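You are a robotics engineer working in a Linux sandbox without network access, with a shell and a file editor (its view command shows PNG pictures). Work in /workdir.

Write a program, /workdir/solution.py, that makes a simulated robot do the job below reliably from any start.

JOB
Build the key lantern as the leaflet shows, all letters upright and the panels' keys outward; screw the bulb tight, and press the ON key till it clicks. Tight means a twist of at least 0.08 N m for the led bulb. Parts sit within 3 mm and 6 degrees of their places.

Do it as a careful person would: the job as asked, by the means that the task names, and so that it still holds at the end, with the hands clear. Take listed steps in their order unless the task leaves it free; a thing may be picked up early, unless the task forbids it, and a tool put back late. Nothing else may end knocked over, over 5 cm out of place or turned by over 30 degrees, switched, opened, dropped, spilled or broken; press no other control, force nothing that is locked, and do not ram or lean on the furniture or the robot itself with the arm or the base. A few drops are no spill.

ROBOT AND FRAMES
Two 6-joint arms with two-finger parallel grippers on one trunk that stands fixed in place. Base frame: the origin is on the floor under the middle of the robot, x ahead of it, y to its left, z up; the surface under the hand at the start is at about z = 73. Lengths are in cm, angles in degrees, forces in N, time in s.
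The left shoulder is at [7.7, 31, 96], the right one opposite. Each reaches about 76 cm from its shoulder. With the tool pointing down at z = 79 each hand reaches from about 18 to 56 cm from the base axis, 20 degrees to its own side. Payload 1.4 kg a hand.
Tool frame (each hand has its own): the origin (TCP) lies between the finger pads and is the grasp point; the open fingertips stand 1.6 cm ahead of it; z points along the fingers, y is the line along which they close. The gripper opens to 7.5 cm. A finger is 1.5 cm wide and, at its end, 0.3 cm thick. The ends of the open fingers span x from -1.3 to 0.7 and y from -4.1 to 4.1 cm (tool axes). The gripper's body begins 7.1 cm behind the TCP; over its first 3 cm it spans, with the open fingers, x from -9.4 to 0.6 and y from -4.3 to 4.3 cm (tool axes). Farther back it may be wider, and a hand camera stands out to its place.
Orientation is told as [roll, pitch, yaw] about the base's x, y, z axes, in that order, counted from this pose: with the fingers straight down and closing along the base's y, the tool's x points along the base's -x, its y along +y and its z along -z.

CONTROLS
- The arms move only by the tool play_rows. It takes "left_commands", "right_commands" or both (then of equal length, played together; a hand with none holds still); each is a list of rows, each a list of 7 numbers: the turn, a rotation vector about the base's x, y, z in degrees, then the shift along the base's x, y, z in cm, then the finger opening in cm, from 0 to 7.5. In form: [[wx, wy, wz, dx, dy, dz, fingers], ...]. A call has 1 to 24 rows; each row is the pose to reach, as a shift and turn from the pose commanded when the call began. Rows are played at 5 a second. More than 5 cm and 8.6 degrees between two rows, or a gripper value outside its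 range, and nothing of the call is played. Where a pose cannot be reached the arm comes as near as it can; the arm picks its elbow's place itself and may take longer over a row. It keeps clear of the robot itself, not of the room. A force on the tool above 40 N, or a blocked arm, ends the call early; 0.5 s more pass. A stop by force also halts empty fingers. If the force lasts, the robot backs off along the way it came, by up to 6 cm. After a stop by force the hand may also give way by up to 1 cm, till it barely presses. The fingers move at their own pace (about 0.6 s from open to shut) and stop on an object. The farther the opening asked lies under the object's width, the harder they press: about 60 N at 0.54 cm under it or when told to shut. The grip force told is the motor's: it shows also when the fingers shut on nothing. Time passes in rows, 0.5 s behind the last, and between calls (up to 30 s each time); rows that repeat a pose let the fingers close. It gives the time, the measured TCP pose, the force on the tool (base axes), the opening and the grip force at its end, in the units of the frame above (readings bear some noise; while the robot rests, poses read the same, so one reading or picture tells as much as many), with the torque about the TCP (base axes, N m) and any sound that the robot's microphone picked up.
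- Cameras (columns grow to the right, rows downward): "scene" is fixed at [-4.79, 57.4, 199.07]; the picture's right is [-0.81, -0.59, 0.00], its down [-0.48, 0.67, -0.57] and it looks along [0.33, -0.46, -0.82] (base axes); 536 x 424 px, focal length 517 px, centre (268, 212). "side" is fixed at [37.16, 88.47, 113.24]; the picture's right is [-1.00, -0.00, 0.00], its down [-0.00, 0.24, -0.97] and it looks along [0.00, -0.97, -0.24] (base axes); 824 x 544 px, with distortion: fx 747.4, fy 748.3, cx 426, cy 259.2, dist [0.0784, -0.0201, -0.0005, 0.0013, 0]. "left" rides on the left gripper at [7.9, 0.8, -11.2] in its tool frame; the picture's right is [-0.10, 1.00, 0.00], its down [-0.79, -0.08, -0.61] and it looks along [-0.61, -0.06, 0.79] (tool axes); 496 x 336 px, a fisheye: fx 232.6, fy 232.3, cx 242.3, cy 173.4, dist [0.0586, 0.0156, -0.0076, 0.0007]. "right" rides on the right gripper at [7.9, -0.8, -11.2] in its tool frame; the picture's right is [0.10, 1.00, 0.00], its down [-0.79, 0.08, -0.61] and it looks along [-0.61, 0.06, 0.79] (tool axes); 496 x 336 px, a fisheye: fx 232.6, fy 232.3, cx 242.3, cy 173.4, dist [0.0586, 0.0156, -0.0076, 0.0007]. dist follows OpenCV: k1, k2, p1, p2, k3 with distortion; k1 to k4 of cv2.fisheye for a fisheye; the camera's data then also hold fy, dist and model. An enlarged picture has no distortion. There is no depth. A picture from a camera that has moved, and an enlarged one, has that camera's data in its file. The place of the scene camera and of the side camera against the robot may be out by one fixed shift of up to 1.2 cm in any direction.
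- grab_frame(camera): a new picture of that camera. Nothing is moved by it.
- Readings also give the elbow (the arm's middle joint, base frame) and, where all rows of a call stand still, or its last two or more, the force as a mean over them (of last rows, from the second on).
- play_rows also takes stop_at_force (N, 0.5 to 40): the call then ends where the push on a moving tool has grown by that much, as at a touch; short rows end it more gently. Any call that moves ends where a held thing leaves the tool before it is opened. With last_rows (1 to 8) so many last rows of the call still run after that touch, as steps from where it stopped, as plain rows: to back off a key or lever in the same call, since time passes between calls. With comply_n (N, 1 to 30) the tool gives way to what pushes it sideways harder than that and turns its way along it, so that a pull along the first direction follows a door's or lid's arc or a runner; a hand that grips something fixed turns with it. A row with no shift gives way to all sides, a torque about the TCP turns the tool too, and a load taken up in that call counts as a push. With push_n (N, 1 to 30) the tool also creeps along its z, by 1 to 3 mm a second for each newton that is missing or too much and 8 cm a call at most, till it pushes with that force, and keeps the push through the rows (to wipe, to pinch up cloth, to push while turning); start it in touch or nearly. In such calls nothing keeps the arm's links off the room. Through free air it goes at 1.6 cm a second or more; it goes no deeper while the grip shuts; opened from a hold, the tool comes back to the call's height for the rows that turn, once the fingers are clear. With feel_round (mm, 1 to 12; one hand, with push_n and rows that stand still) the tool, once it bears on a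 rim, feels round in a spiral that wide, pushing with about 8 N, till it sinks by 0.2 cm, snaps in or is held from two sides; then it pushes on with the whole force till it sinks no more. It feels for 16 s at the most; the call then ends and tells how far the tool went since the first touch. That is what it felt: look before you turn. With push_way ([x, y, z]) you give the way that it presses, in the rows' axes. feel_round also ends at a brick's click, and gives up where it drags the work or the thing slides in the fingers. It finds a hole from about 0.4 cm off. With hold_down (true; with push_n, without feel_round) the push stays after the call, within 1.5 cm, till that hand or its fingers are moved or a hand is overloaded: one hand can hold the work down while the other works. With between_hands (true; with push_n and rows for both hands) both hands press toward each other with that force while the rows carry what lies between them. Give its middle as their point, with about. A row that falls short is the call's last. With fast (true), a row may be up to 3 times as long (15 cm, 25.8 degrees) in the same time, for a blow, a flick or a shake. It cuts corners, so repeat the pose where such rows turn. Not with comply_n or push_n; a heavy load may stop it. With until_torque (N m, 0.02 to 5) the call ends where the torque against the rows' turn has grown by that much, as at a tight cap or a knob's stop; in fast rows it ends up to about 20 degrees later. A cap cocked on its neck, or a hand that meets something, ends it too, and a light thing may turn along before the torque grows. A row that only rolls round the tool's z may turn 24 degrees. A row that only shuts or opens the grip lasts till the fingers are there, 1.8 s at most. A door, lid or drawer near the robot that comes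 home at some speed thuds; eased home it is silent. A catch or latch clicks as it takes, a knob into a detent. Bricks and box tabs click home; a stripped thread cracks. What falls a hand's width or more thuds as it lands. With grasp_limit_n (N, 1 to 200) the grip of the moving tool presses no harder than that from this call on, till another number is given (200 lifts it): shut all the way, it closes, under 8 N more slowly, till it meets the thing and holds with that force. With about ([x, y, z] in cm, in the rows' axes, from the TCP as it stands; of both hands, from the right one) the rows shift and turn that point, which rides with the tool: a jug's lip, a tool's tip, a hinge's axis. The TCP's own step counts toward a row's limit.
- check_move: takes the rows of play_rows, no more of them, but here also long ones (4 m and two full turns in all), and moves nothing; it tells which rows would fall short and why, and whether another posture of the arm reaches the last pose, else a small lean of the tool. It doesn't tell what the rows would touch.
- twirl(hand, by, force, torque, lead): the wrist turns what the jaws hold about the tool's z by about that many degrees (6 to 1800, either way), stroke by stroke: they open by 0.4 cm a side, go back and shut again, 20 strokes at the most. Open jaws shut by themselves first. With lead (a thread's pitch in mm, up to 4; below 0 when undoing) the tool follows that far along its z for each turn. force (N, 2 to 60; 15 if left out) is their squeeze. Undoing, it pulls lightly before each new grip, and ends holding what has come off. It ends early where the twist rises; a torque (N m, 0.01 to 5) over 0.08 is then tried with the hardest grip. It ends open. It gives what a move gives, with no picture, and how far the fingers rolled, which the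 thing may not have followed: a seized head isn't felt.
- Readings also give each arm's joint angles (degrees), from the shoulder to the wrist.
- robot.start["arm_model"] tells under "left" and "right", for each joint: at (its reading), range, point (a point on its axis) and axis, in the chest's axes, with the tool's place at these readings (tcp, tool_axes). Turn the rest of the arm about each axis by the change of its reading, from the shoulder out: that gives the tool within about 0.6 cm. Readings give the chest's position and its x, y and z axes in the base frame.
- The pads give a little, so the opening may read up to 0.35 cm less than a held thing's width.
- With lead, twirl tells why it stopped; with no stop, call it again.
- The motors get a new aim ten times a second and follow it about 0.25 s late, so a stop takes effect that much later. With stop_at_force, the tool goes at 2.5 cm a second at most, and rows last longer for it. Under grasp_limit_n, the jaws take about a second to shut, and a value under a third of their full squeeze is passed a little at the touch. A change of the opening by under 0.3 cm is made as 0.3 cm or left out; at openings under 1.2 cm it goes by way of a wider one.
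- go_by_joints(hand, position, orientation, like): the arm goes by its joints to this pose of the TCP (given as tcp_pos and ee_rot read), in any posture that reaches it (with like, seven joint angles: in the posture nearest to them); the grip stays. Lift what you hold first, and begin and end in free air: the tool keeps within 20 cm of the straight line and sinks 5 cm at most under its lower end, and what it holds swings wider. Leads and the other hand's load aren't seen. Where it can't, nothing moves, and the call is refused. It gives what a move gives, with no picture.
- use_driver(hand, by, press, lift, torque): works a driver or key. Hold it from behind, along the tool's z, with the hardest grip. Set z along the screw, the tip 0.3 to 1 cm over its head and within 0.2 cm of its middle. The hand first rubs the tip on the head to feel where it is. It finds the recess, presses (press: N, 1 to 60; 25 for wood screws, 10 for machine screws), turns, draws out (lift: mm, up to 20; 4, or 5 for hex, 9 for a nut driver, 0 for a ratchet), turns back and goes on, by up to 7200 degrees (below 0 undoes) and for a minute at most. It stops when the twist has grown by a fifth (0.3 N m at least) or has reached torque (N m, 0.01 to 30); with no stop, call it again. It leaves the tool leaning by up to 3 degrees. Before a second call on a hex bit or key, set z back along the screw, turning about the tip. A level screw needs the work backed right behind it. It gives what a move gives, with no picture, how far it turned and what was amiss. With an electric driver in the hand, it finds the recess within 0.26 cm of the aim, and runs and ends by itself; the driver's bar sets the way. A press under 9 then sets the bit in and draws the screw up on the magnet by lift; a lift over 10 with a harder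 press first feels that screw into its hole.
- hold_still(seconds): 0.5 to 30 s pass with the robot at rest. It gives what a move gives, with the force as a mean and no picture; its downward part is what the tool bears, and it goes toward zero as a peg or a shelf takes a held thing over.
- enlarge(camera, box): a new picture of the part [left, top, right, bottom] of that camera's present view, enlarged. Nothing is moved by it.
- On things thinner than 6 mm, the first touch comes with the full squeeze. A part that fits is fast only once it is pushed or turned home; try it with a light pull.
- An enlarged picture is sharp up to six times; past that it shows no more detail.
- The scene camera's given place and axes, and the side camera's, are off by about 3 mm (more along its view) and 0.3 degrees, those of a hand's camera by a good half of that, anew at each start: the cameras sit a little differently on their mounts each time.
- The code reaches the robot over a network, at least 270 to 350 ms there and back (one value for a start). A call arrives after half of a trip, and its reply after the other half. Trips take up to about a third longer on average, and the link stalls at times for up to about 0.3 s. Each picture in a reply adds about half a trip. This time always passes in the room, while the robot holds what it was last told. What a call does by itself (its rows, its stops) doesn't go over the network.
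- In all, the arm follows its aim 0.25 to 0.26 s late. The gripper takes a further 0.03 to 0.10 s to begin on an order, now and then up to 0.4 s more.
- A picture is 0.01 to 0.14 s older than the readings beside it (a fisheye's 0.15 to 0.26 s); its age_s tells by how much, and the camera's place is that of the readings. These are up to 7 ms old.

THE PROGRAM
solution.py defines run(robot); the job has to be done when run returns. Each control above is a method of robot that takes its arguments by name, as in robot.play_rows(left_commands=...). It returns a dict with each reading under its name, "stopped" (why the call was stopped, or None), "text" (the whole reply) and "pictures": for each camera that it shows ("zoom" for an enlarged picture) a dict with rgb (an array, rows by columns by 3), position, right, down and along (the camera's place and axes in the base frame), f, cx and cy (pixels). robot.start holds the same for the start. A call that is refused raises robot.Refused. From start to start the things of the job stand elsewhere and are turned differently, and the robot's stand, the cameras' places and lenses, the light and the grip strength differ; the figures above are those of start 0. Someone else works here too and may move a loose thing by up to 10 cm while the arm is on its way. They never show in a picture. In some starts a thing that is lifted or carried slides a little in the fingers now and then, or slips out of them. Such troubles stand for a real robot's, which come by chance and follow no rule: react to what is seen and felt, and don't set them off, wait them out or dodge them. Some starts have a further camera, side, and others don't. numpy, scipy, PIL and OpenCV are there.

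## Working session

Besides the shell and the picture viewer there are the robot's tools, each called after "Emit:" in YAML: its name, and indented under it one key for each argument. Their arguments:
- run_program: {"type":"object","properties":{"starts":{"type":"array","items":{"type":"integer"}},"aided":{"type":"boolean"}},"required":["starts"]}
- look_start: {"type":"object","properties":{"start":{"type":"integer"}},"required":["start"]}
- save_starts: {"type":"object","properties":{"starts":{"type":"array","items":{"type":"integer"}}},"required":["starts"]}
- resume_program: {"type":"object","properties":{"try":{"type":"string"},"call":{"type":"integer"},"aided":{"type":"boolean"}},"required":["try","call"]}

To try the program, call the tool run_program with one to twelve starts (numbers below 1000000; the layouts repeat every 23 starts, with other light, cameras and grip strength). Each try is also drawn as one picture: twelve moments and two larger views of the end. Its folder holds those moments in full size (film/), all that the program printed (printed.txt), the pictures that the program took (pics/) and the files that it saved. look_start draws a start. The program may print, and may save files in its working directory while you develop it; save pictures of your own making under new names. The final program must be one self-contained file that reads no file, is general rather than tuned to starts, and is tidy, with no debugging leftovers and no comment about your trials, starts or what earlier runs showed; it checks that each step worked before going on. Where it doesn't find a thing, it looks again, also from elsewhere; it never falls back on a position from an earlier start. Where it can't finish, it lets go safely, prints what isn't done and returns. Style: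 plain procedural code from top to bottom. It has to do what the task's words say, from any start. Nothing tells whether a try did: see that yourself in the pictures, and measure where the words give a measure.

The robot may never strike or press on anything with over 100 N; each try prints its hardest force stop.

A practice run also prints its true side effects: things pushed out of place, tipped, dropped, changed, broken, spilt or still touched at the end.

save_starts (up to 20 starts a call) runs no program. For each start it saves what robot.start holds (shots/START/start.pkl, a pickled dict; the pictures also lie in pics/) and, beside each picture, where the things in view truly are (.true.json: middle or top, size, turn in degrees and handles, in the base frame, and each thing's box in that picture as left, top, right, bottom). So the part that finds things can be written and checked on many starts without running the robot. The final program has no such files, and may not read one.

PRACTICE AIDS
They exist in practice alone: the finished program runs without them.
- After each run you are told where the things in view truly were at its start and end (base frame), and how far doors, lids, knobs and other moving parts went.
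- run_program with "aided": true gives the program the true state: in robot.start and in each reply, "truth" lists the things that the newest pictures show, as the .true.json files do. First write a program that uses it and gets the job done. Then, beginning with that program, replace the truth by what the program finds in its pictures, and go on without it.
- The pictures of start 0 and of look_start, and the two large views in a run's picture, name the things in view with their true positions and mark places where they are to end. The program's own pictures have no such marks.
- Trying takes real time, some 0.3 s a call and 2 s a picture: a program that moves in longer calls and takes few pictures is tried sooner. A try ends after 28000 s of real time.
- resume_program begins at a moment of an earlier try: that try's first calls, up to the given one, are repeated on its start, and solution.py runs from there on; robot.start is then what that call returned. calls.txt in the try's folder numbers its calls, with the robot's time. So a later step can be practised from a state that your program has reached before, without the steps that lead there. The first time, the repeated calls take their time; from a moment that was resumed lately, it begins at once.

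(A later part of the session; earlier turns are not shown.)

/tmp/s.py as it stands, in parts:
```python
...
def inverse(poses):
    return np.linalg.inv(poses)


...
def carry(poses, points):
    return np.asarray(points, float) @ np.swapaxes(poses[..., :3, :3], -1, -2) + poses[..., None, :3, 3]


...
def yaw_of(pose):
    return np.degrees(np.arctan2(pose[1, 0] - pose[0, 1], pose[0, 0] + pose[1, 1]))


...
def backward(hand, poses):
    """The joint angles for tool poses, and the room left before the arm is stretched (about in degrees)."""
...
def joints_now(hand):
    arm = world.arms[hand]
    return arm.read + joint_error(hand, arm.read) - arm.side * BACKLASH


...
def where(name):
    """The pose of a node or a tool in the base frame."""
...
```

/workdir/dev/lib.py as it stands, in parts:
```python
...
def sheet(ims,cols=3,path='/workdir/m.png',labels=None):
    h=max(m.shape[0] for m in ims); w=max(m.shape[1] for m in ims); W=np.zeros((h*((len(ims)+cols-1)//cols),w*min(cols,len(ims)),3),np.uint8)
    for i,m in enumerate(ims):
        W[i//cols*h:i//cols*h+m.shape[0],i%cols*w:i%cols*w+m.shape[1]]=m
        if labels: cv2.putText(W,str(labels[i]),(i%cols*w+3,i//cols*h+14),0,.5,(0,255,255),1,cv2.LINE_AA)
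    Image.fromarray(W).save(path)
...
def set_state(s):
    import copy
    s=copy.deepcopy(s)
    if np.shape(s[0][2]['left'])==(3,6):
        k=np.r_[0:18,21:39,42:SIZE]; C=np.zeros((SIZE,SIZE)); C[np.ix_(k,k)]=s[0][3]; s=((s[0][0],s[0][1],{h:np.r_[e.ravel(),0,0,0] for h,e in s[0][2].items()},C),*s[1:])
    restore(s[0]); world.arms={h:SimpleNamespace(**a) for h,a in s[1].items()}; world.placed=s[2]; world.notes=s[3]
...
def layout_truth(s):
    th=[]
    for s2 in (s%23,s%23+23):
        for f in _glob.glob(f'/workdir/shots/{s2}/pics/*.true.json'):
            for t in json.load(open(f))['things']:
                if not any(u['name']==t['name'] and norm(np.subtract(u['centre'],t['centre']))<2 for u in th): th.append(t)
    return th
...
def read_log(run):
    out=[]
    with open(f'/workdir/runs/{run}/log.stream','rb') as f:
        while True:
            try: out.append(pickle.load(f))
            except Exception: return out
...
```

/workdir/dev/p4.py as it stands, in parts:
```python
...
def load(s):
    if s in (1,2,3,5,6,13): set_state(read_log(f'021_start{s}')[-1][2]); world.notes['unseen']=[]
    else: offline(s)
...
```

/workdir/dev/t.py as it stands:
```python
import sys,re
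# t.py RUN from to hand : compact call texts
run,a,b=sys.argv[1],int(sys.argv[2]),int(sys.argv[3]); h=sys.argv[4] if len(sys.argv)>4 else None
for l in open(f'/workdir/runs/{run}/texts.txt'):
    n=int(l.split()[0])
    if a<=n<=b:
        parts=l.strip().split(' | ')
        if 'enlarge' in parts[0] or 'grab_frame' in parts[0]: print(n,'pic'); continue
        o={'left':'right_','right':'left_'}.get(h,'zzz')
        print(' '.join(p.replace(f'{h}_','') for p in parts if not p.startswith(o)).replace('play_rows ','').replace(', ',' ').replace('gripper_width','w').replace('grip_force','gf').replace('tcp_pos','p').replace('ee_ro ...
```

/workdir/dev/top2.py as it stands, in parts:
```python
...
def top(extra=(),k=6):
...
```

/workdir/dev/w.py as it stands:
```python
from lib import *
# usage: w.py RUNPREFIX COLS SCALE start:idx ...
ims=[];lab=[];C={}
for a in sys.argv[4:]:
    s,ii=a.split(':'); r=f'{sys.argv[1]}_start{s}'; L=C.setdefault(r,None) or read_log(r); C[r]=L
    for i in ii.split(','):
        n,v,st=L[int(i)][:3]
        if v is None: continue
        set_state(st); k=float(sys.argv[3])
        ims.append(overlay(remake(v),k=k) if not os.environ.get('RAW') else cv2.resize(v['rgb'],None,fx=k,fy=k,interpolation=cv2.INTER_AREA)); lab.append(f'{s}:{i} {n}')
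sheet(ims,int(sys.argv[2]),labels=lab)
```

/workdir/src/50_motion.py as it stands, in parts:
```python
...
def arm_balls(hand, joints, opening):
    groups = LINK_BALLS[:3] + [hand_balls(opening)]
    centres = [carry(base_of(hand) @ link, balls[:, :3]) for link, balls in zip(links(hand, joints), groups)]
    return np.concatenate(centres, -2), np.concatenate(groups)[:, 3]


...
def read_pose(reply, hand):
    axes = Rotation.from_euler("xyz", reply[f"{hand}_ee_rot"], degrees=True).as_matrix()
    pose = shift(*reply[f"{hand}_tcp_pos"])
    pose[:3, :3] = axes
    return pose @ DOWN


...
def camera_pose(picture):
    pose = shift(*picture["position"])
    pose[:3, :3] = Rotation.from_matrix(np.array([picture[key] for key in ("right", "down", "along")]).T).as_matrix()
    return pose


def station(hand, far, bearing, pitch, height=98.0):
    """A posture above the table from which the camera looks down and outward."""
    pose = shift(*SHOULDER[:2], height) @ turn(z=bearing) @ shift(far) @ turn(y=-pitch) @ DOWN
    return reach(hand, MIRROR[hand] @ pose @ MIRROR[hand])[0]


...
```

View /workdir/m.png

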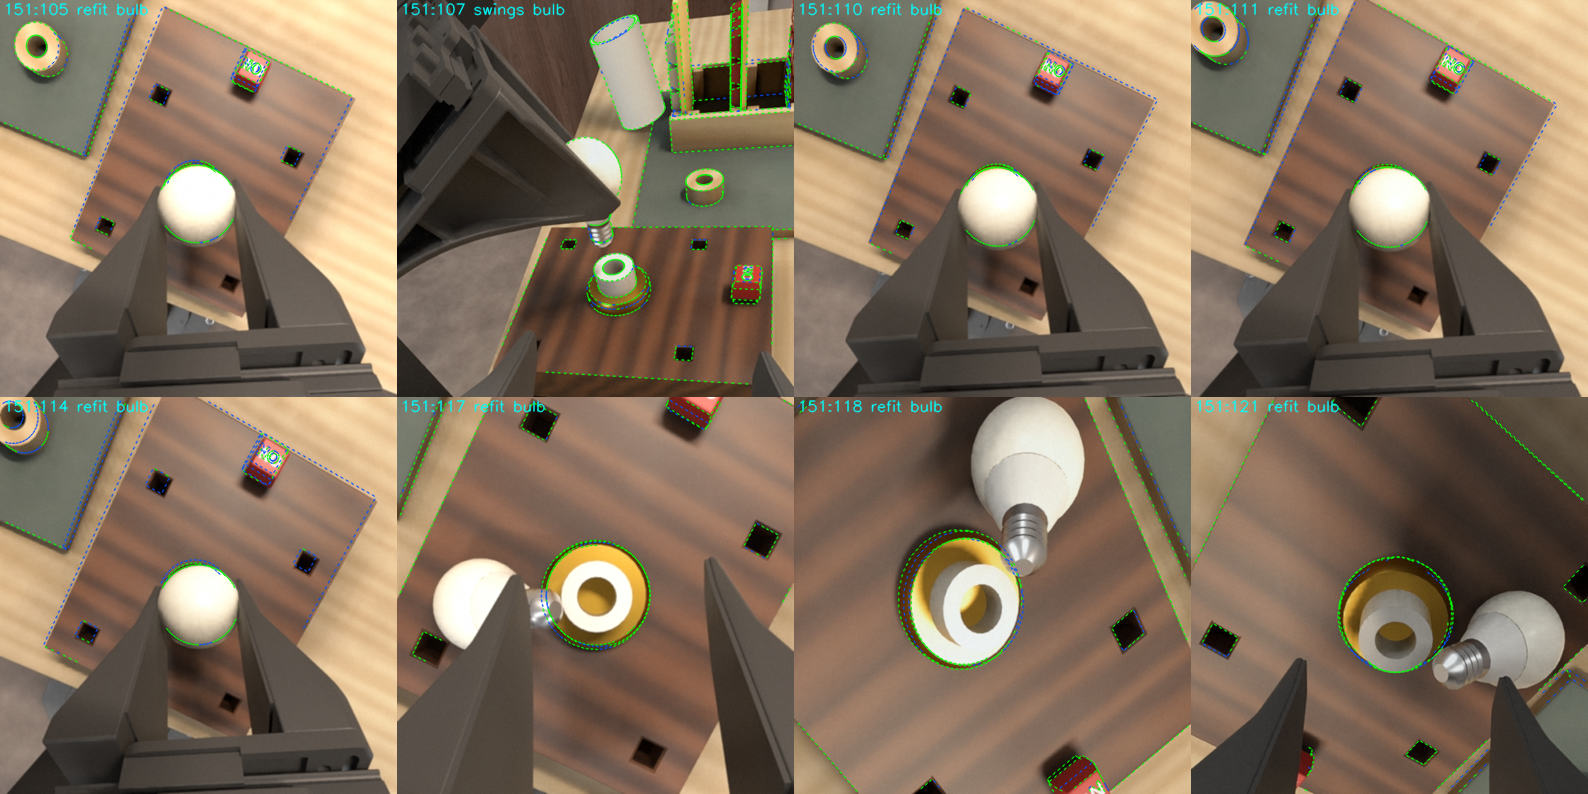

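```bash
cd /workdir; ls runs/036_start153 runs/036_start153/film | head -40; sed -n 60,125p runs/036_start156/log.txt | cut -c1-150; sed -n 70,80p runs/036_start155/log.txt | cut -c1-200
```

```text
runs/036_start153:
calls.txt
film
film.png
log.stream
log.txt
pics
printed.txt
solution.py
texts.txt

runs/036_start153/film:
00_0s.png
01_0s.png
02_7s.png
03_7s.png
04_13s.png
05_13s.png
06_20s.png
07_20s.png
08_26s.png
09_26s.png
10_28s.png
11_28s.png
 59 c124 t=229 doubt keycap [ 0.18  0.16 -0.99]
 60 c127 t=238 swings keycap [0.67 1.57 0.87 2.81 0.13]
 61 c127 t=238 second keycap [ 0.08 -0.02 -0.13 -0.45 -0.44 -0.38]
 62 c127 t=238 doubt keycap [ 0.03 -0.74 -0.67]
 63 c129 t=244 refit keycap [0.89 1.   6.42 6.07 5.67]
 64 c133 t=249 refit keycap [0.88 1.   6.36 6.   5.69]
 65 c136 t=253 hover keycap [-0.08 -0.02  0.92  0.24 -0.08 -0.17]
 66 c137 t=256 landed keycap [-0.24 -0.21  0.55 -0.97  0.85 -0.16]
 67 c138 t=256 refit keycap [0.79 1.   4.96 4.56 1.96]
 68 c138 t=256 seen keycap [-0.23 -0.26  0.56 -1.26  0.91 -0.05]
 69 c139 t=259 nudged keycap [-0.23 -0.17  0.39 -0.27  0.3  -0.11]
 70 c140 t=259 refit keycap [ 0.81  1.    5.2   4.88 -0.58]
 71 c140 t=259 seen keycap [-0.27 -0.23  0.53 -0.45  0.35 -0.02]
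 72 c141 t=263 nudged keycap [-0.27 -0.28  0.55 -0.85  0.97 -0.34]
 73 c142 t=263 refit keycap [0.82 1.   5.39 5.07 2.29]
 74 c142 t=263 seen keycap [-0.3  -0.25  0.54 -0.87  0.91 -0.34]
 75 c144 t=265 refit keycap [0.88 1.   6.3  5.86 5.51]
 76 c148 t=270 refit keycap [0.88 1.   6.36 5.74 5.49]
 77 c150 t=273 hover keycap [-0.04  0.06  0.94  0.01 -0.04 -0.02]
 78 c151 t=276 landed keycap [-0.1  -0.13  0.17 -0.41  0.57 -0.13]
 79 c152 t=276 refit keycap [0.86 1.   5.71 5.21 0.86]
 80 c152 t=276 seen keycap [-0.06 -0.05  0.17 -0.18  0.58 -0.21]
 81 c153 t=278 sunk keycap [-0.14 -0.01  0.01 -0.19  0.45 -0.26]
 82 c157 t=283 refit keycap [ 0.89 12.    4.38  8.01  8.25]
 83 c157 t=283 left keycap [ 0.06  0.02  0.15  0.21 -4.57 -0.37]
 84 c157 t=283 press  ('left', 39, 10)
 85 c162 t=296 refit keycap [0.71 1.   6.29 5.86 5.54]
 86 c166 t=300 refit keycap [0.71 1.   6.91 6.28 5.88]
 87 c168 t=304 closed keycap [ 1.71 -0.02 -0.06  0.14  0.1  -0.04 -0.23]
 88 c169 t=308 pressed  (12, False, [-0.6, 1.3, 11.3], None)
 89 c170 t=311 pressed  (18, False, [0.0, 0.5, 12.8], None)
 90 c171 t=315 pressed  (23, False, [-1.6, 1.1, 16.1], None)
 91 c172 t=318 pressed  (27, False, [-1.5, 0.3, 20.1], None)
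 92 c173 t=322 pressed  (0, False, [0.1, 0.4, 0.5], None)
 93 c174 t=325 pressed  (15, False, [-0.4, -1.8, 16.5], None)
 94 c175 t=329 pressed  (22, False, [-1.2, 1.2, 14.5], None)
 95 c176 t=332 pressed  (28, False, [-2.0, 1.8, 19.8], None)
 96 c180 t=337 refit keycap [0.68 1.   6.23 5.63 5.29]
 97 c180 t=337 pressed keycap [ 0.04  0.    0.11  0.5  -4.46 -0.15]
 98 c180 t=337 TROUBLE keycap the ON key has not clicked
 99 c183 t=341 refit keycap [0.67 1.   5.72 5.38 5.63]
100 c185 t=344 identify plinth [ 0.83 69.26  1.  ]
101 c185 t=344 press  ('left', 40, 10)
102 c188 t=348 refit keycap [ 0.68 12.    5.03  4.36  5.14]
103 c192 t=353 refit keycap [0.7  1.   6.65 6.28 6.06]
104 c195 t=358 closed keycap [ 1.69  0.13  0.02  0.1  -0.16  0.17  0.04]
105 c196 t=361 pressed  (12, False, [-1.8, 1.5, 8.7], None)
106 c197 t=365 pressed  (18, False, [-0.9, 0.7, 13.1], None)
107 c198 t=368 pressed  (23, False, [-1.1, 0.6, 15.5], None)
108 c199 t=372 pressed  (27, False, [0.5, -0.3, 22.1], None)
109 c200 t=375 pressed  (0, False, [-0.5, -0.1, -1.1], None)
110 c201 t=379 pressed  (15, False, [-1.4, 1.7, 12.9], None)
111 c202 t=382 pressed  (22, False, [-1.1, 0.1, 14.6], None)
112 c203 t=386 pressed  (28, False, [-1.9, 0.2, 20.7], None)
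113 c207 t=391 refit keycap [0.73 1.   7.37 6.8  5.68]
114 c207 t=391 pressed keycap [-0.03 -0.04  0.11 -1.31 -4.01  0.63]
115 c207 t=391 TROUBLE keycap the ON key has not clicked
116 c210 t=394 refit keycap [0.66 4.   3.98 4.92 2.31]
117 c212 t=397 identify plinth [ 0.83 69.3   0.97]
118 c212 t=397 press  ('left', 39, 5)
119 c215 t=400 refit keycap [0.65 1.   5.22 4.96 4.76]
120 c217 t=402 refit keycap [0.67 1.   5.96 5.74 5.55]
121 c219 t=406 closed keycap [ 1.69 -0.08 -0.05 -0.01  0.11  0.08 -0.07]
122 c220 t=410 pressed  (12, False, [-0.6, 0.9, 8.9], None)
123 c221 t=413 pressed  (18, False, [-1.6, 1.1, 13.4], None)
124 c222 t=417 pressed  (23, False, [-0.1, 1.1, 17.7], None)
 69 c143 t=268 refit keycap [0.81 1.   9.67 9.03 8.61]
 70 c143 t=268 pressed keycap [ 0.01 -0.03  0.08 -1.09 -3.    0.28]
 71 c143 t=268 DONE keycap 
 72 c143 t=268 plan bulb ('left', 29, 21, 31)
 73 c147 t=276 TROUBLE bulb the left arm was stopped: out of reach
 74 c150 t=280 identify plinth [ 0.83 64.74  1.  ]
 75 c152 t=284 identify bulb [0.85 7.42 1.  ]
 76 c152 t=284 plan bulb ('left', 31, 23, 31)
 77 c156 t=293 TROUBLE bulb the left arm was stopped: out of reach
 78 c159 t=297 identify plinth [ 0.76 53.2   0.97]
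 79 c161 t=300 identify bulb [0.85 7.54 1.  ]
```

```bash
cd /workdir; cat runs/036_start153/calls.txt | sed -n 12,18p | cut -c1-600; cat dev/mont.py
```

```text
12 16.5 s grab_frame
13 19.8 s play_rows
14 20.2 s grab_frame
15 25.8 s play_rows
16 26.9 s go_by_joints
17 28.0 s go_by_joints
import sys
from PIL import Image, ImageDraw
def mont(files,out,cols=3,scale=1.0):
    ims=[Image.open(f).convert('RGB') for f in files]
    ims=[m.resize((int(m.width*scale),int(m.height*scale)),Image.LANCZOS) for m in ims]
    w=max(m.width for m in ims); h=max(m.height for m in ims)
    W=Image.new('RGB',(w*min(cols,len(ims)),h*((len(ims)+cols-1)//cols)))
    for i,m in enumerate(ims):
        W.paste(m,(i%cols*w,i//cols*h)); ImageDraw.Draw(W).text((i%cols*w+3,i//cols*h+3),files[i].split('/')[-1][:-4],fill=(0,255,255))
    W.save(out)
if __name__=='__main__':
    mont(sys.argv[3:],'/workdir/m.png',int(sys.argv[1]),float(sys.argv[2]))
```

```bash
cd /workdir; python3 dev/mont.py 2 1.0 runs/036_start153/film/08_26s.png runs/036_start153/film/09_26s.png; cp m.png m2.png; cd dev; python3 w.py 036 4 0.8 156:77,79,82,85,96,99,113,116; grep -E "pressed keycap|True|DONE keycap|press " ../runs/036_start156/log.txt | cut -c1-120 | tail -12; sed -n 147p ../runs/036_start155/texts.txt | cut -c380-1200;  sed -n 156p ../runs/036_start155/texts.txt | cut -c380-1200
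```

```text
135 c236 t=446 press  ('left', 39, 5)
148 c256 t=492 pressed keycap [ 0.1   0.16 -0.18  0.16 -1.08  0.3 ]
152 c261 t=500 press  ('left', 40, 5)
165 c283 t=551 pressed keycap [ 0.01 -0.03  0.09 -0.95  0.65  0.6 ]
169 c288 t=557 press  ('left', 38, 5)
182 c307 t=602 pressed keycap [ 0.07  0.16 -0.17 -1.39 -0.83  0.19]
186 c312 t=609 press  ('left', 41, 5)
199 c332 t=655 pressed keycap [ 0.03  0.17 -0.27 -0.84 -1.39  0.61]
241 c411 t=790 press  ('left', 39, 5)
246 c422 t=810 pressed  (18, True, [0.4, 0.3, 15.8], None)
248 c426 t=814 pressed keycap [ 0.01 -0.02  0.   -0.45 -0.46  0.41]
249 c426 t=814 DONE keycap 
ce: 0.1 | right_tcp_pos: [20.32, -50.07, 100.39] | right_ee_rot: [0.9, -16.5, -48.5] | right_force: [-0.2, 0.7, 0.1] | right_torque: [0.01, 0.01, 0.03] | right_gripper_width: 2.6 | right_grip_force: 0.0 | stops so far: 1
orce: 0.0 | right_tcp_pos: [20.33, -50.06, 100.39] | right_ee_rot: [0.9, -16.5, -48.5] | right_force: [0.2, 0.0, 0.0] | right_torque: [-0.02, 0.0, -0.01] | right_gripper_width: 2.6 | right_grip_force: 0.1 | stops so far: 2
```

View /workdir/m2.png

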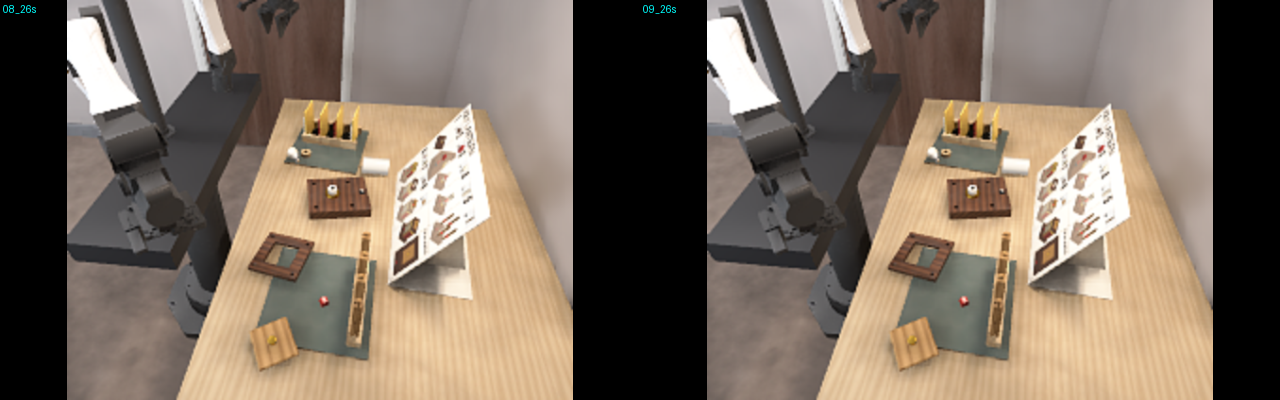

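View /workdir/m.png

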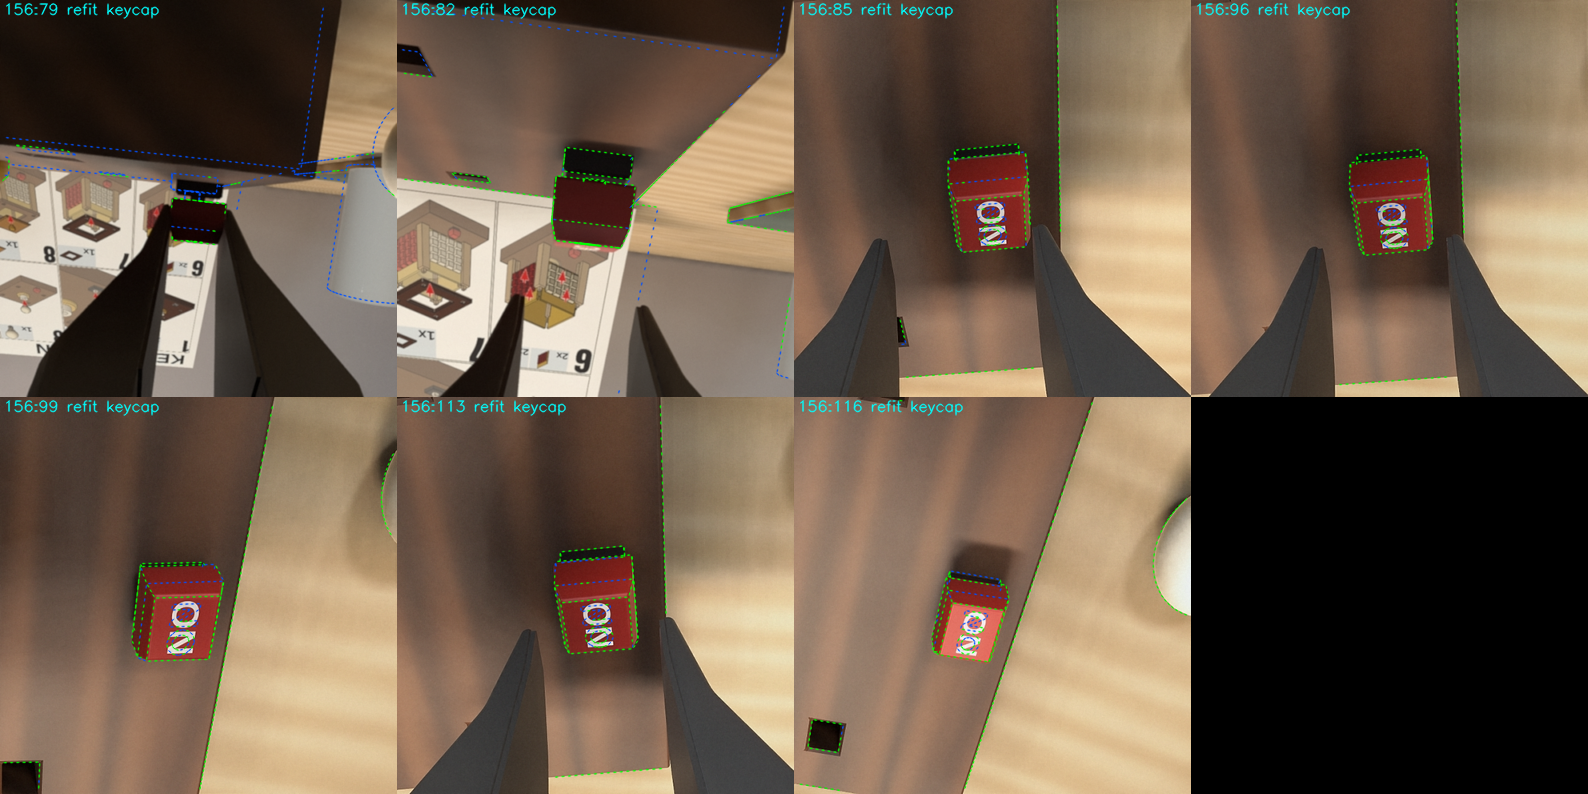

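```bash
cd /workdir/dev; cat > /tmp/a.py <<'E'
from lib import *
L=read_log('036_start155')
for i in (72,73,76,77):
    set_state(L[i][2]); a=world.arms['left']; print(i,a.read,a.aim,where('left')[:3,3],where('bulb')[:3,3])
L=read_log('036_start153')
set_state(L[-1][2]); print(L[-1][0],world.arms['right'].read, station('right',24,50,12,100))
print(backward('right',read_pose({'right_tcp_pos':[22.08,-44.61,98.76],'right_ee_rot':[-0.5,-1.8,-49.7]},'right')))
E
PYTHONPATH=. python3 /tmp/a.py; python3 t.py 036_start155 144 158 left | cut -c1-200; grep -c . ../runs/036_start155/texts.txt; grep -l "out of reach" ../runs/03[456]*/texts.txt;  grep -c "was blocked" ../runs/03[2456]*/texts.txt | grep -v ":0"
```

```text
144 {} [7] t: 271.8 p: [30.71 18.53 94.18] r: [-2.7 -30.0 -7.0] force: [1.4 -1.2 1.4] torque: [0.01 0.08 0.02] w: 2.6 gf: 0.0 left joints allow a turn about the tool's z of: [140.0 -100.0]
145 {} [8] t: 274.1 p: [29.71 20.4 79.43] r: [1.8 -25.8 -12.2] force: [0.6 0.1 16.4] torque: [0.45 2.34 -0.07] w: 5.28 gf: 0.0 left hand out of reach approached as far as the arm can: row 7 (row 7: th
146 go_by_joints {'hand': 'left' 'position': [29.721780881177605 20.41823085521638 79.42440054076177] 'orientation': [1.8222130428274705 -25.79741520827331 -12.21538717941892]} [] t: 275.1 p: [29.65 2
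147 go_by_joints {'hand': 'right' 'position': [20.321611546047485 -50.05167130290384 100.38672084779732] 'orientation': [0.913502784110952 -16.454184430481487 -48.517544631690534]} [] t: 276.1 p: [29.
148 {} [4] t: 278.0 p: [34.82 8.25 85.92] r: [-10.6 -22.2 15.2] force: [-1.6 2.0 0.6] torque: [0.02 -0.03 -0.02] w: 5.28 gf: 0.0 left joints allow a turn about the tool's z of: [180.0 -60.0] stops so 
149 {} [5] t: 279.9 p: [34.78 -2.57 93.19] r: [-16.3 -14.5 42.8] force: [-1.6 2.5 -1.7] torque: [-0.02 0.0 -0.01] w: 7.49 gf: 0.0 left joints allow a turn about the tool's z of: [210.0 -20.0] stops so
150 pic
151 {} [8] t: 283.6 p: [32.84 19.99 87.45] r: [4.2 -10.6 38.4] force: [0.3 -1.7 0.2] torque: [0.0 0.03 0.01] w: 7.49 gf: 0.0 left joints allow a turn about the tool's z of: [190.0 -60.0] stops so far:
152 pic
153 {} [9] t: 287.8 p: [30.42 19.94 93.15] r: [-6.8 -26.3 10.7] force: [1.7 -0.3 1.8] torque: [0.01 0.03 -0.02] w: 7.49 gf: 0.1 left joints allow a turn about the tool's z of: [160.0 -90.0] stops so f
154 {} [10] t: 290.4 p: [29.71 19.81 79.26] r: [-0.4 -25.5 -12.7] force: [1.0 0.4 14.9] torque: [0.49 2.14 -0.17] w: 5.28 gf: 0.2 left hand out of reach approached as far as the arm can: row 9 (row 9:
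155 go_by_joints {'hand': 'left' 'position': [29.71102269104984 19.816174477831094 79.25406084903796] 'orientation': [-0.41091404687914007 -25.493938400734436 -12.690032716299593]} [] t: 291.5 p: [29.
156 go_by_joints {'hand': 'right' 'position': [20.326610592338493 -50.051671668173306 100.38671948048372] 'orientation': [0.9134947204516318 -16.45418317554618 -48.517542328306455]} [] t: 292.6 p: [29
157 {} [6] t: 294.9 p: [33.57 5.01 90.22] r: [-18.9 -16.9 27.8] force: [-0.6 1.7 0.9] torque: [-0.01 0.01 0.0] w: 5.28 gf: 0.0 left joints allow a turn about the tool's z of: [190.0 -50.0] stops so fa
158 {} [6] t: 296.9 p: [36.21 -2.27 91.84] r: [-9.4 -9.9 39.8] force: [-1.7 3.4 -0.5] torque: [-0.05 0.0 -0.03] w: 7.49 gf: 0.1 left joints allow a turn about the tool's z of: [210.0 -30.0] stops so f
589
../runs/035_start142/texts.txt
../runs/035_start145/texts.txt
../runs/036_start155/texts.txt
../runs/035_start142/texts.txt:1
../runs/036_start153/texts.txt:1
../runs/036_start155/texts.txt:2Traceback (most recent call last):
  File "/tmp/a.py", line 1, in <module>
    from lib import *
  File "/workdir/dev/lib.py", line 4, in <module>
    for _f in sorted(_glob.glob(os.environ.get('SRC','/workdir/src')+'/*.py')): exec(compile(open(_f).read(),_f,'exec'),globals())
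                                                                                ~~~~^^^^^^^^^^^^^^^^^^^^^^^^^^^^^^^^^^^^^^^^^^^^^^
  File "/workdir/src/10_geometry.py", line 10, in <module>
    import cv2
ModuleNotFoundError: No module named 'cv2'
```

```bash
cd /workdir/dev; cp /tmp/a.py z.py; python3 z.py; sed -n 145p ../runs/036_start155/texts.txt | cut -c380-1200; sed -n 154p ../runs/036_start155/texts.txt | cut -c380-1200; grep -h "out of reach" ../runs/035_start145/texts.txt | cut -c380-1000; grep -A3 "^truth\|panel\|bulb" ../runs/036_start155/printed.txt | head
```

```text
72 [36.34 38.67 93.43 48.72 94.39 42.67] [36.41 37.09 92.64 48.93 94.4  42.71] [35.27  7.02 80.65] [32.   19.69 75.61]
73 [ 24.79   2.5  151.26   1.45  96.94  11.27] [ 24.74   2.58 151.31   1.22  97.2   11.35] [29.97 20.42 79.97] [32.   19.69 75.61]
76 [ 19.62  10.76 116.31  50.9  101.18  58.2 ] [ 19.35   9.72 117.01  50.46 100.74  57.74] [33.2  20.1  87.79] [31.97 19.71 75.59]
77 [ 24.48   3.2  151.04   0.67  94.2   10.39] [ 24.42   3.29 151.1    0.52  94.62  10.61] [30.01 19.92 79.87] [31.97 19.71 75.59]
wide right [31.01 53.75 25.63 79.7  87.45 -3.4 ] [-43.22  -3.14 102.57  68.66  91.41   6.64]
(array([-43.06,  -4.02, 106.46,  75.83,  90.7 ,   6.64]), np.float64(95.88173520504945))
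[20.29, -50.07, 100.4] | right_ee_rot: [0.9, -16.5, -48.5] | right_force: [1.6, 0.4, 1.3] | right_torque: [0.01, 0.05, -0.03] | right_gripper_width: 2.6 | right_grip_force: 0.2 | left joints allow a turn about the tool's z of: [140.0, 0.0]
s: [20.33, -50.06, 100.39] | right_ee_rot: [0.9, -16.5, -48.5] | right_force: [-0.8, -0.2, -1.0] | right_torque: [0.01, 0.01, 0.0] | right_gripper_width: 2.6 | right_grip_force: 0.1 | left joints allow a turn about the tool's z of: [140.0, 0.0] | stops so far: 1
r_width: 7.49 | right_grip_force: 0.1 | right hand out of reach, approached as far as the arm can: row 18 (row 18: the arm would meet the robot's body; short by 3.7 cm and 4.0 degrees) | right joints allow a turn about the tool's z of: [0.0, -20.0]
ipper_width: 7.49 | right_grip_force: 0.0 | right hand out of reach, approached as far as the arm can: row 3 (row 3: joint 4 at its end (1 is at the shoulder); short by 2.3 cm and 4.0 degrees) | right joints allow a turn about the tool's z of: [240.0, -20.0]
idth: 7.49 | right_grip_force: 0.1 | right hand out of reach, approached as far as the arm can: row 1 (row 1: joint 4 at its end (1 is at the shoulder); short by 1.0 cm and 6.0 degrees) | right joints allow a turn about the tool's z of: [240.0, -10.0]
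ipper_width: 7.49 | right_grip_force: 0.1 | right hand out of reach, approached as far as the arm can: row 2 (row 2: joint 6 at its end (1 is at the shoulder); short by 1.2 cm and 7.0 degrees) | right joints allow a turn about the tool's z of: [260.0, 0.0]
ipper_width: 7.49 | right_grip_force: 0.1 | right hand out of reach, approached as far as the arm can: row 1 (row 1: joint 6 at its end (1 is at the shoulder); short by 1.4 cm and 7.0 degrees) | right joints allow a turn about the tool's z of: [260.0, 0.0]
per_width: 7.49 | right_grip_force: 0.0 | right hand out of reach, approached as far as the arm can: row 3 (row 3: joint 4 at its end (1 is at the shoulder); short by 1.1 cm and 7.0 degrees) | right joints allow a turn about the tool's z of: [240.0, -10.0]
per_width: 7.49 | right_grip_force: 0.1 | right hand out of reach, approached as far as the arm can: row 2 (row 2: joint 6 at its end (1 is at the shoulder); short by 0.9 cm and 5.0 degrees) | right joints allow a turn about the tool's z of: [260.0, 0.0]
pper_width: 7.49 | right_grip_force: 0.0 | right hand out of reach, approached as far as the arm can: row 1 (row 1: joint 6 at its end (1 is at the shoulder); short by 1.3 cm and 7.0 degrees) | right joints allow a turn about the tool's z of: [260.0, 0.0]
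per_width: 7.49 | right_grip_force: 0.0 | right hand out of reach, approached as far as the arm can: row 3 (row 3: joint 4 at its end (1 is at the shoulder); short by 0.6 cm and 4.0 degrees) | right joints allow a turn about the tool's z of: [230.0, 0.0]
gripper_width: 7.49 | right_grip_force: 0.1 | right hand out of reach, approached as far as the arm can: row 3 (row 3: joint 6 at its end (1 is at the shoulder); short by 1.6 cm and 9.0 degrees) | right joints allow a turn about the tool's z of: [260.0, 0.0]
ripper_width: 7.49 | right_grip_force: 0.2 | right hand out of reach, approached as far as the arm can: row 1 (row 1: joint 6 at its end (1 is at the shoulder); short by 1.4 cm and 7.0 degrees) | right joints allow a turn about the tool's z of: [260.0, 0.0]
per_width: 7.49 | right_grip_force: 0.1 | right hand out of reach, approached as far as the arm can: row 4 (row 4: joint 4 at its end (1 is at the shoulder); short by 1.2 cm and 7.0 degrees) | right joints allow a turn about the tool's z of: [220.0, 0.0]
er_width: 7.49 | right_grip_force: 0.1 | right hand out of reach, approached as far as the arm can: row 3 (row 3: joint 6 at its end (1 is at the shoulder); short by 1.0 cm and 6.0 degrees) | right joints allow a turn about the tool's z of: [260.0, 0.0]
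gripper_width: 7.49 | right_grip_force: 0.0 | right hand out of reach, approached as far as the arm can: row 1 (row 1: joint 6 at its end (1 is at the shoulder); short by 1.2 cm and 7.0 degrees) | right joints allow a turn about the tool's z of: [260.0, 0.0]
ipper_width: 7.49 | right_grip_force: 0.0 | right hand out of reach, approached as far as the arm can: row 7 (row 7: joint 4 at its end (1 is at the shoulder); short by 0.6 cm and 4.0 degrees) | right joints allow a turn about the tool's z of: [190.0, 0.0]
er_width: 7.49 | right_grip_force: 0.1 | right hand out of reach, approached as far as the arm can: row 6 (row 6: joint 6 at its end (1 is at the shoulder); short by 1.5 cm and 8.0 degrees) | right joints allow a turn about the tool's z of: [250.0, 0.0]
] | right_gripper_width: 4.43 | right_grip_force: 7.8 | right hand out of reach, approached as far as the arm can: row 4 (row 4: joint 4 at its end (1 is at the shoulder); short by 0.5 cm and 4.0 degrees) | right joints allow a turn about the tool's z of: [170.0, 0.0]
h: 4.43 | right_grip_force: 6.7 | right hand out of reach, approached as far as the arm can: row 1 (row 1: joint 4 at its end (1 is at the shoulder); short by 1.4 cm and 5.0 degrees) | right joints allow a turn about the tool's z of: [170.0, 0.0]
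er_width: 7.49 | right_grip_force: 0.1 | right hand out of reach, approached as far as the arm can: row 5 (row 5: joint 6 at its end (1 is at the shoulder); short by 3.9 cm and 6.0 degrees) | right joints allow a turn about the tool's z of: [250.0, 0.0]
width: 7.49 | right_grip_force: 0.1 | right hand out of reach, approached as far as the arm can: row 1 (row 1: joint 6 at its end (1 is at the shoulder); short by 0.9 cm and 1.0 degrees) | right joints allow a turn about the tool's z of: [250.0, 0.0]
dth: 7.49 | right_grip_force: 0.1 | right hand out of reach, approached as far as the arm can: row 1 (row 1: joint 6 at its end (1 is at the shoulder); short by 0.8 cm and 4.0 degrees) | right joints allow a turn about the tool's z of: [250.0, 0.0]
idth: 7.49 | right_grip_force: 0.1 | right hand out of reach, approached as far as the arm can: row 1 (row 1: joint 6 at its end (1 is at the shoulder); short by 4.4 cm and 2.0 degrees) | right joints allow a turn about the tool's z of: [250.0, 0.0]
width: 4.28 | right_grip_force: 0.0 | right hand out of reach, approached as far as the arm can: row 6 (row 6: joint 6 at its end (1 is at the shoulder); short by 1.3 cm and 2.0 degrees) | right joints allow a turn about the tool's z of: [240.0, 0.0] | stops so far: 1, the hardest at 40 N | stopped in row 6 (right hand): the force on the tool passed its limit at 40 N (the readings are from after the stop); the commanded pose is now the measured one
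```

```bash
cd /workdir/dev; sed -n 145p ../runs/036_start155/texts.txt | cut -c1-420; cat > z.py <<'E'
from lib import *
L=read_log('036_start155')
set_state(L[73][2]); c,r=arm_balls('left',joints_now('left'),5.3)
for i in np.argsort(c[:,0]-r)[:14]: print(c[i],r[i])
E
python3 z.py; python3 - <<'E'
from PIL import Image
a=Image.open('/workdir/start0/pics/000_side.png'); b=Image.open('/workdir/start0/pics/000_scene.png')
W=Image.new('RGB',(a.width+b.width*3//2,b.height*3//2)); W.paste(a,(0,0)); W.paste(b.resize((b.width*3//2,b.height*3//2)),(a.width,0)); W.save('/workdir/m.png')
E
```

```text
145 play_rows {} [8] t: 274.1 | left_tcp_pos: [29.71, 20.4, 79.43] | left_ee_rot: [1.8, -25.8, -12.2] | left_force: [0.6, 0.1, 16.4] | left_torque: [0.45, 2.34, -0.07] | left_gripper_width: 5.28 | left_grip_force: 0.0 | left hand out of reach, approached as far as the arm can: row 7 (row 7: the arm would meet the robot's body; short by 0.6 cm and 0.0 degrees) | right_tcp_pos: [20.29, -50.07, 100.4] | right_ee_rot: [0
[  8.53  29.64 108.46] 5.0
[  8.81  29.52 115.45] 5.0
[  9.08  29.39 122.45] 5.0
[ 15.62  26.46 121.91] 4.5
[ 18.04  25.38 116.52] 4.5
[16.74 23.37 87.27] 2.6
[ 20.02  24.49 105.33] 4.5
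[ 20.46  24.29 111.14] 4.5
[19.47 22.81 88.4 ] 1.1
[ 23.88  22.76 103.51] 4.5
[21.23 22.46 89.28] 1.1
[25.46 22.05 99.91] 4.0
[23.   22.11 90.15] 1.1
[26.8  21.45 96.84] 4.0
```

View /workdir/m.png

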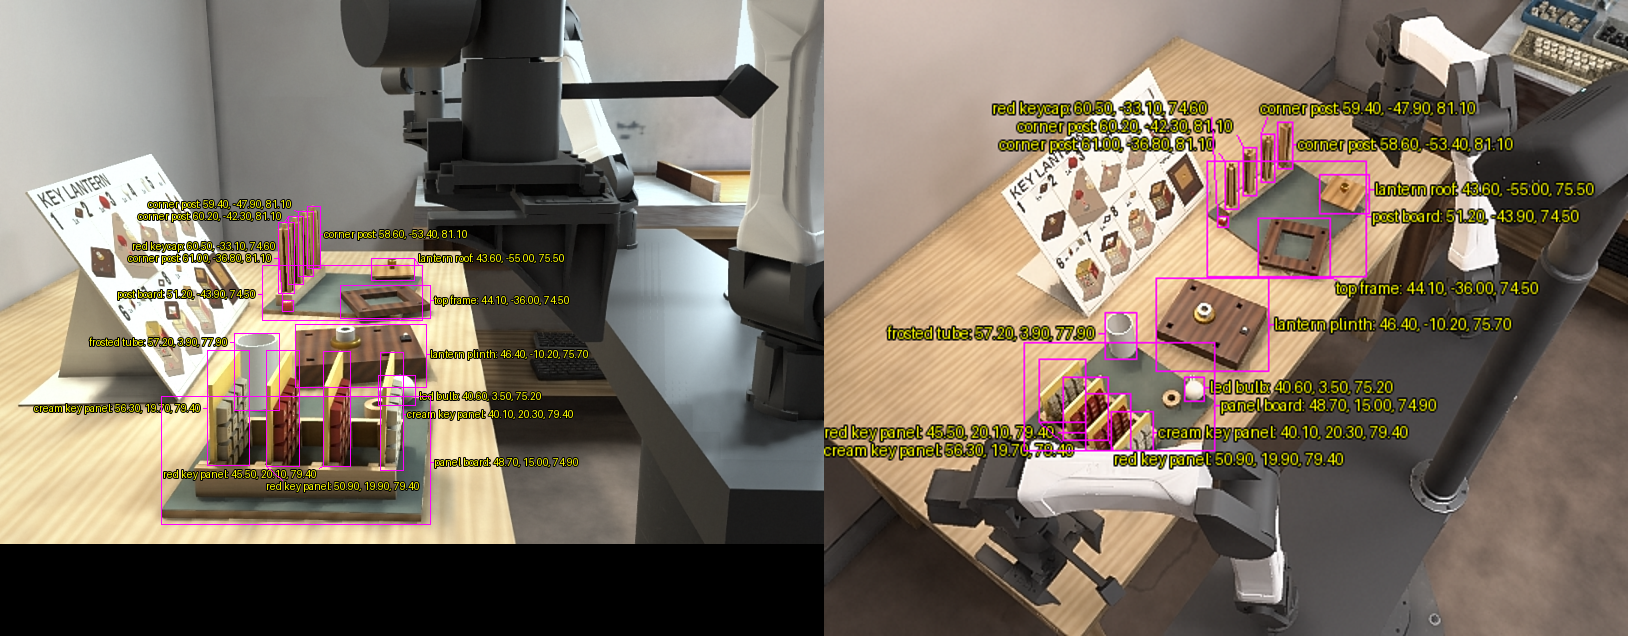

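```bash
cd /workdir/dev; cat > z.py <<'E'
from lib import *
st=pickle.load(open('/workdir/shots/0/start.pkl','rb'))
ims=[]
for cam,k in (('side',1.2),('scene',1.8)):
    p=st['pictures'][cam]; im=cv2.resize(p['rgb'],None,fx=k,fy=k,interpolation=cv2.INTER_CUBIC); im=(255*(im/255.)**.6).astype(np.uint8); T=inverse(camera_pose(p))
    def px(P):
        q=carry(T,P); f=q[:,:2]/q[:,2:]
        if 'dist' in p:
            r2=(f**2).sum(1,keepdims=True); f=f*(1+p['dist'][0]*r2+p['dist'][1]*r2**2)
        return np.int32((f*p['f']+(p['cx'],p['cy']))*k)
    for z,x,c in ((91,13,(255,0,0)),(89.3,18,(0,255,0)),(86,16,(0,255,255))):
        cv2.polylines(im,[px(np.array([(0,45,z),(x,45,z),(x,-45,z),(0,-45,z)],float))],False,c,1)
    ims.append(im)
sheet(ims,2)
E
python3 z.py
```

```text
(no output)
```

View /workdir/m.png

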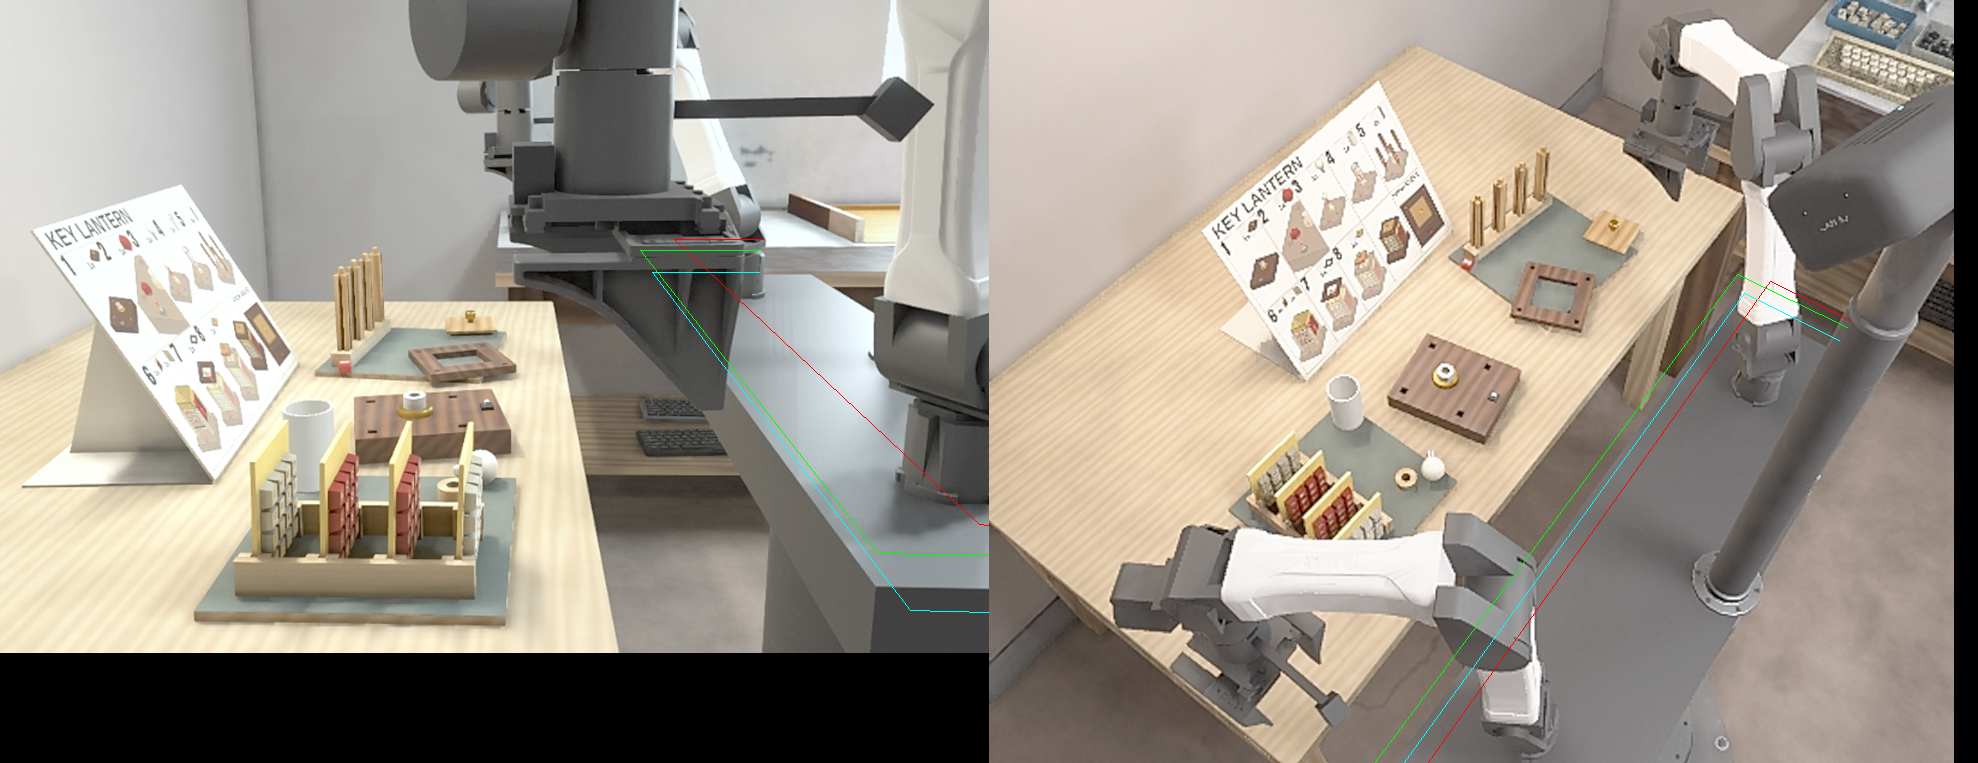

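```bash
cd /workdir/dev; cat > z.py <<'E'
from lib import *
import top2
L=read_log('036_start152'); set_state(L[43][2])
print(where('keycap')[:3], [where(p)[:3,3] for p in POSTS], where('post board')[:3,3], yaw_of(where('post board')), where('leaflet')[:3,3],yaw_of(where('leaflet')))
sheet([top2.top(k=10)],1)
for s in range(23):
    th=layout_truth(s); 
    print(s,[(t['name'][-6:],t['centre'],t.get('tilt')) for t in th if any(w in t['name'] for w in('keycap','bulb','tube'))])
E
python3 z.py
```

```text
[[  0.05   0.1    0.99  58.93]
 [  0.01  -0.99   0.1  -20.81]
 [  1.     0.01  -0.05  73.86]] [array([ 53.88, -20.83,  75.94]), array([ 53.88, -26.4 ,  75.96]), array([ 53.92, -32.01,  75.91]), array([ 53.95, -37.61,  75.97])] [ 45.17 -29.28  73.89] -89.52722815413362 [65.68  4.33 73.08] -75.7183089481884
0 [('d tube', [57.2, 3.9, 77.9], 0), ('d bulb', [40.6, 3.5, 75.2], 68), ('keycap', [60.5, -33.1, 74.6], 0)]
1 [('d tube', [54.3, 3.5, 77.1], 60), ('d bulb', [34.4, 35.2, 74.4], 73), ('keycap', [36.8, -31.7, 73.7], 0)]
2 [('d tube', [55.8, 22.0, 77.9], 0), ('d bulb', [25.4, 28.4, 74.4], 73), ('keycap', [58.2, -41.2, 73.9], 93)]
3 [('d tube', [46.5, 11.3, 77.9], 0), ('d bulb', [56.1, 36.9, 74.4], 73), ('keycap', [57.5, -32.5, 74.6], 0)]
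4 [('d tube', [55.3, 23.6, 77.9], 0), ('d bulb', [30.7, 42.0, 74.4], 73), ('keycap', [57.2, -42.5, 74.0], 31)]
5 [('d tube', [64.3, 7.4, 77.2], 57), ('d bulb', [35.6, 5.2, 74.4], 74), ('keycap', [50.1, -52.0, 74.6], 0)]
6 [('d tube', [59.4, 4.7, 75.4], 90), ('d bulb', [48.7, 6.6, 74.4], 74), ('keycap', [50.0, -50.5, 74.6], 0)]
7 [('d tube', [47.6, 17.8, 77.9], 0), ('d bulb', [60.1, 16.7, 74.4], 73), ('keycap', [58.4, -22.4, 74.2], 32)]
8 [('d tube', [62.4, 12.7, 77.9], 0), ('d bulb', [41.8, 16.9, 75.3], 74), ('keycap', [46.6, -44.6, 74.6], 0)]
9 [('d tube', [51.2, -0.1, 77.9], 0), ('d bulb', [43.8, 1.4, 75.3], 74), ('keycap', [43.9, -48.8, 74.6], 0)]
10 [('d tube', [52.9, 15.2, 77.9], 0), ('d bulb', [38.8, 13.7, 75.3], 74), ('keycap', [55.6, -43.7, 74.6], 0)]
11 [('d tube', [53.7, 13.1, 77.9], 0), ('d bulb', [42.5, 16.9, 75.6], 88), ('keycap', [50.6, -50.5, 74.6], 0)]
12 [('d tube', [44.5, 17.8, 77.9], 0), ('d bulb', [43.7, 9.8, 74.7], 91), ('keycap', [58.1, -47.9, 73.7], 0)]
13 [('d tube', [35.5, 25.9, 77.5], 13), ('d bulb', [41.5, 31.9, 74.4], 74), ('keycap', [56.2, -45.1, 74.6], 0)]
14 [('d tube', [43.3, 17.3, 77.9], 0), ('d bulb', [31.6, 18.0, 75.0], 57), ('keycap', [59.3, -20.5, 73.9], 93)]
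15 [('d tube', [60.8, 4.6, 75.4], 90), ('d bulb', [34.5, 7.5, 75.3], 74), ('keycap', [49.3, -44.6, 74.6], 0)]
16 [('d tube', [42.6, 18.6, 77.9], 0), ('d bulb', [56.4, 43.0, 74.4], 73), ('keycap', [52.8, -48.6, 73.9], 93)]
17 [('d tube', [53.6, 18.8, 77.9], 0), ('d bulb', [32.6, 19.0, 75.3], 74), ('keycap', [50.2, -25.7, 74.6], 0)]
18 [('d tube', [46.5, 23.8, 77.9], 0), ('d bulb', [32.2, 17.1, 74.4], 73), ('keycap', [43.8, -38.6, 73.9], 93)]
19 [('d tube', [55.1, 6.1, 77.9], 0), ('d bulb', [65.4, 19.3, 74.4], 73), ('keycap', [57.7, -55.4, 74.6], 0)]
20 [('d tube', [55.8, 22.5, 77.9], 0), ('d bulb', [45.2, 21.7, 75.3], 74), ('keycap', [49.9, -31.0, 74.6], 0)]
21 [('d tube', [33.9, 22.7, 77.9], 0), ('d bulb', [49.8, 23.9, 75.3], 74), ('keycap', [47.8, -42.7, 73.7], 0)]
22 [('d tube', [59.3, 8.7, 77.9], 0), ('d bulb', [47.6, 15.8, 75.3], 74), ('keycap', [54.4, -43.0, 74.6], 0)]
```

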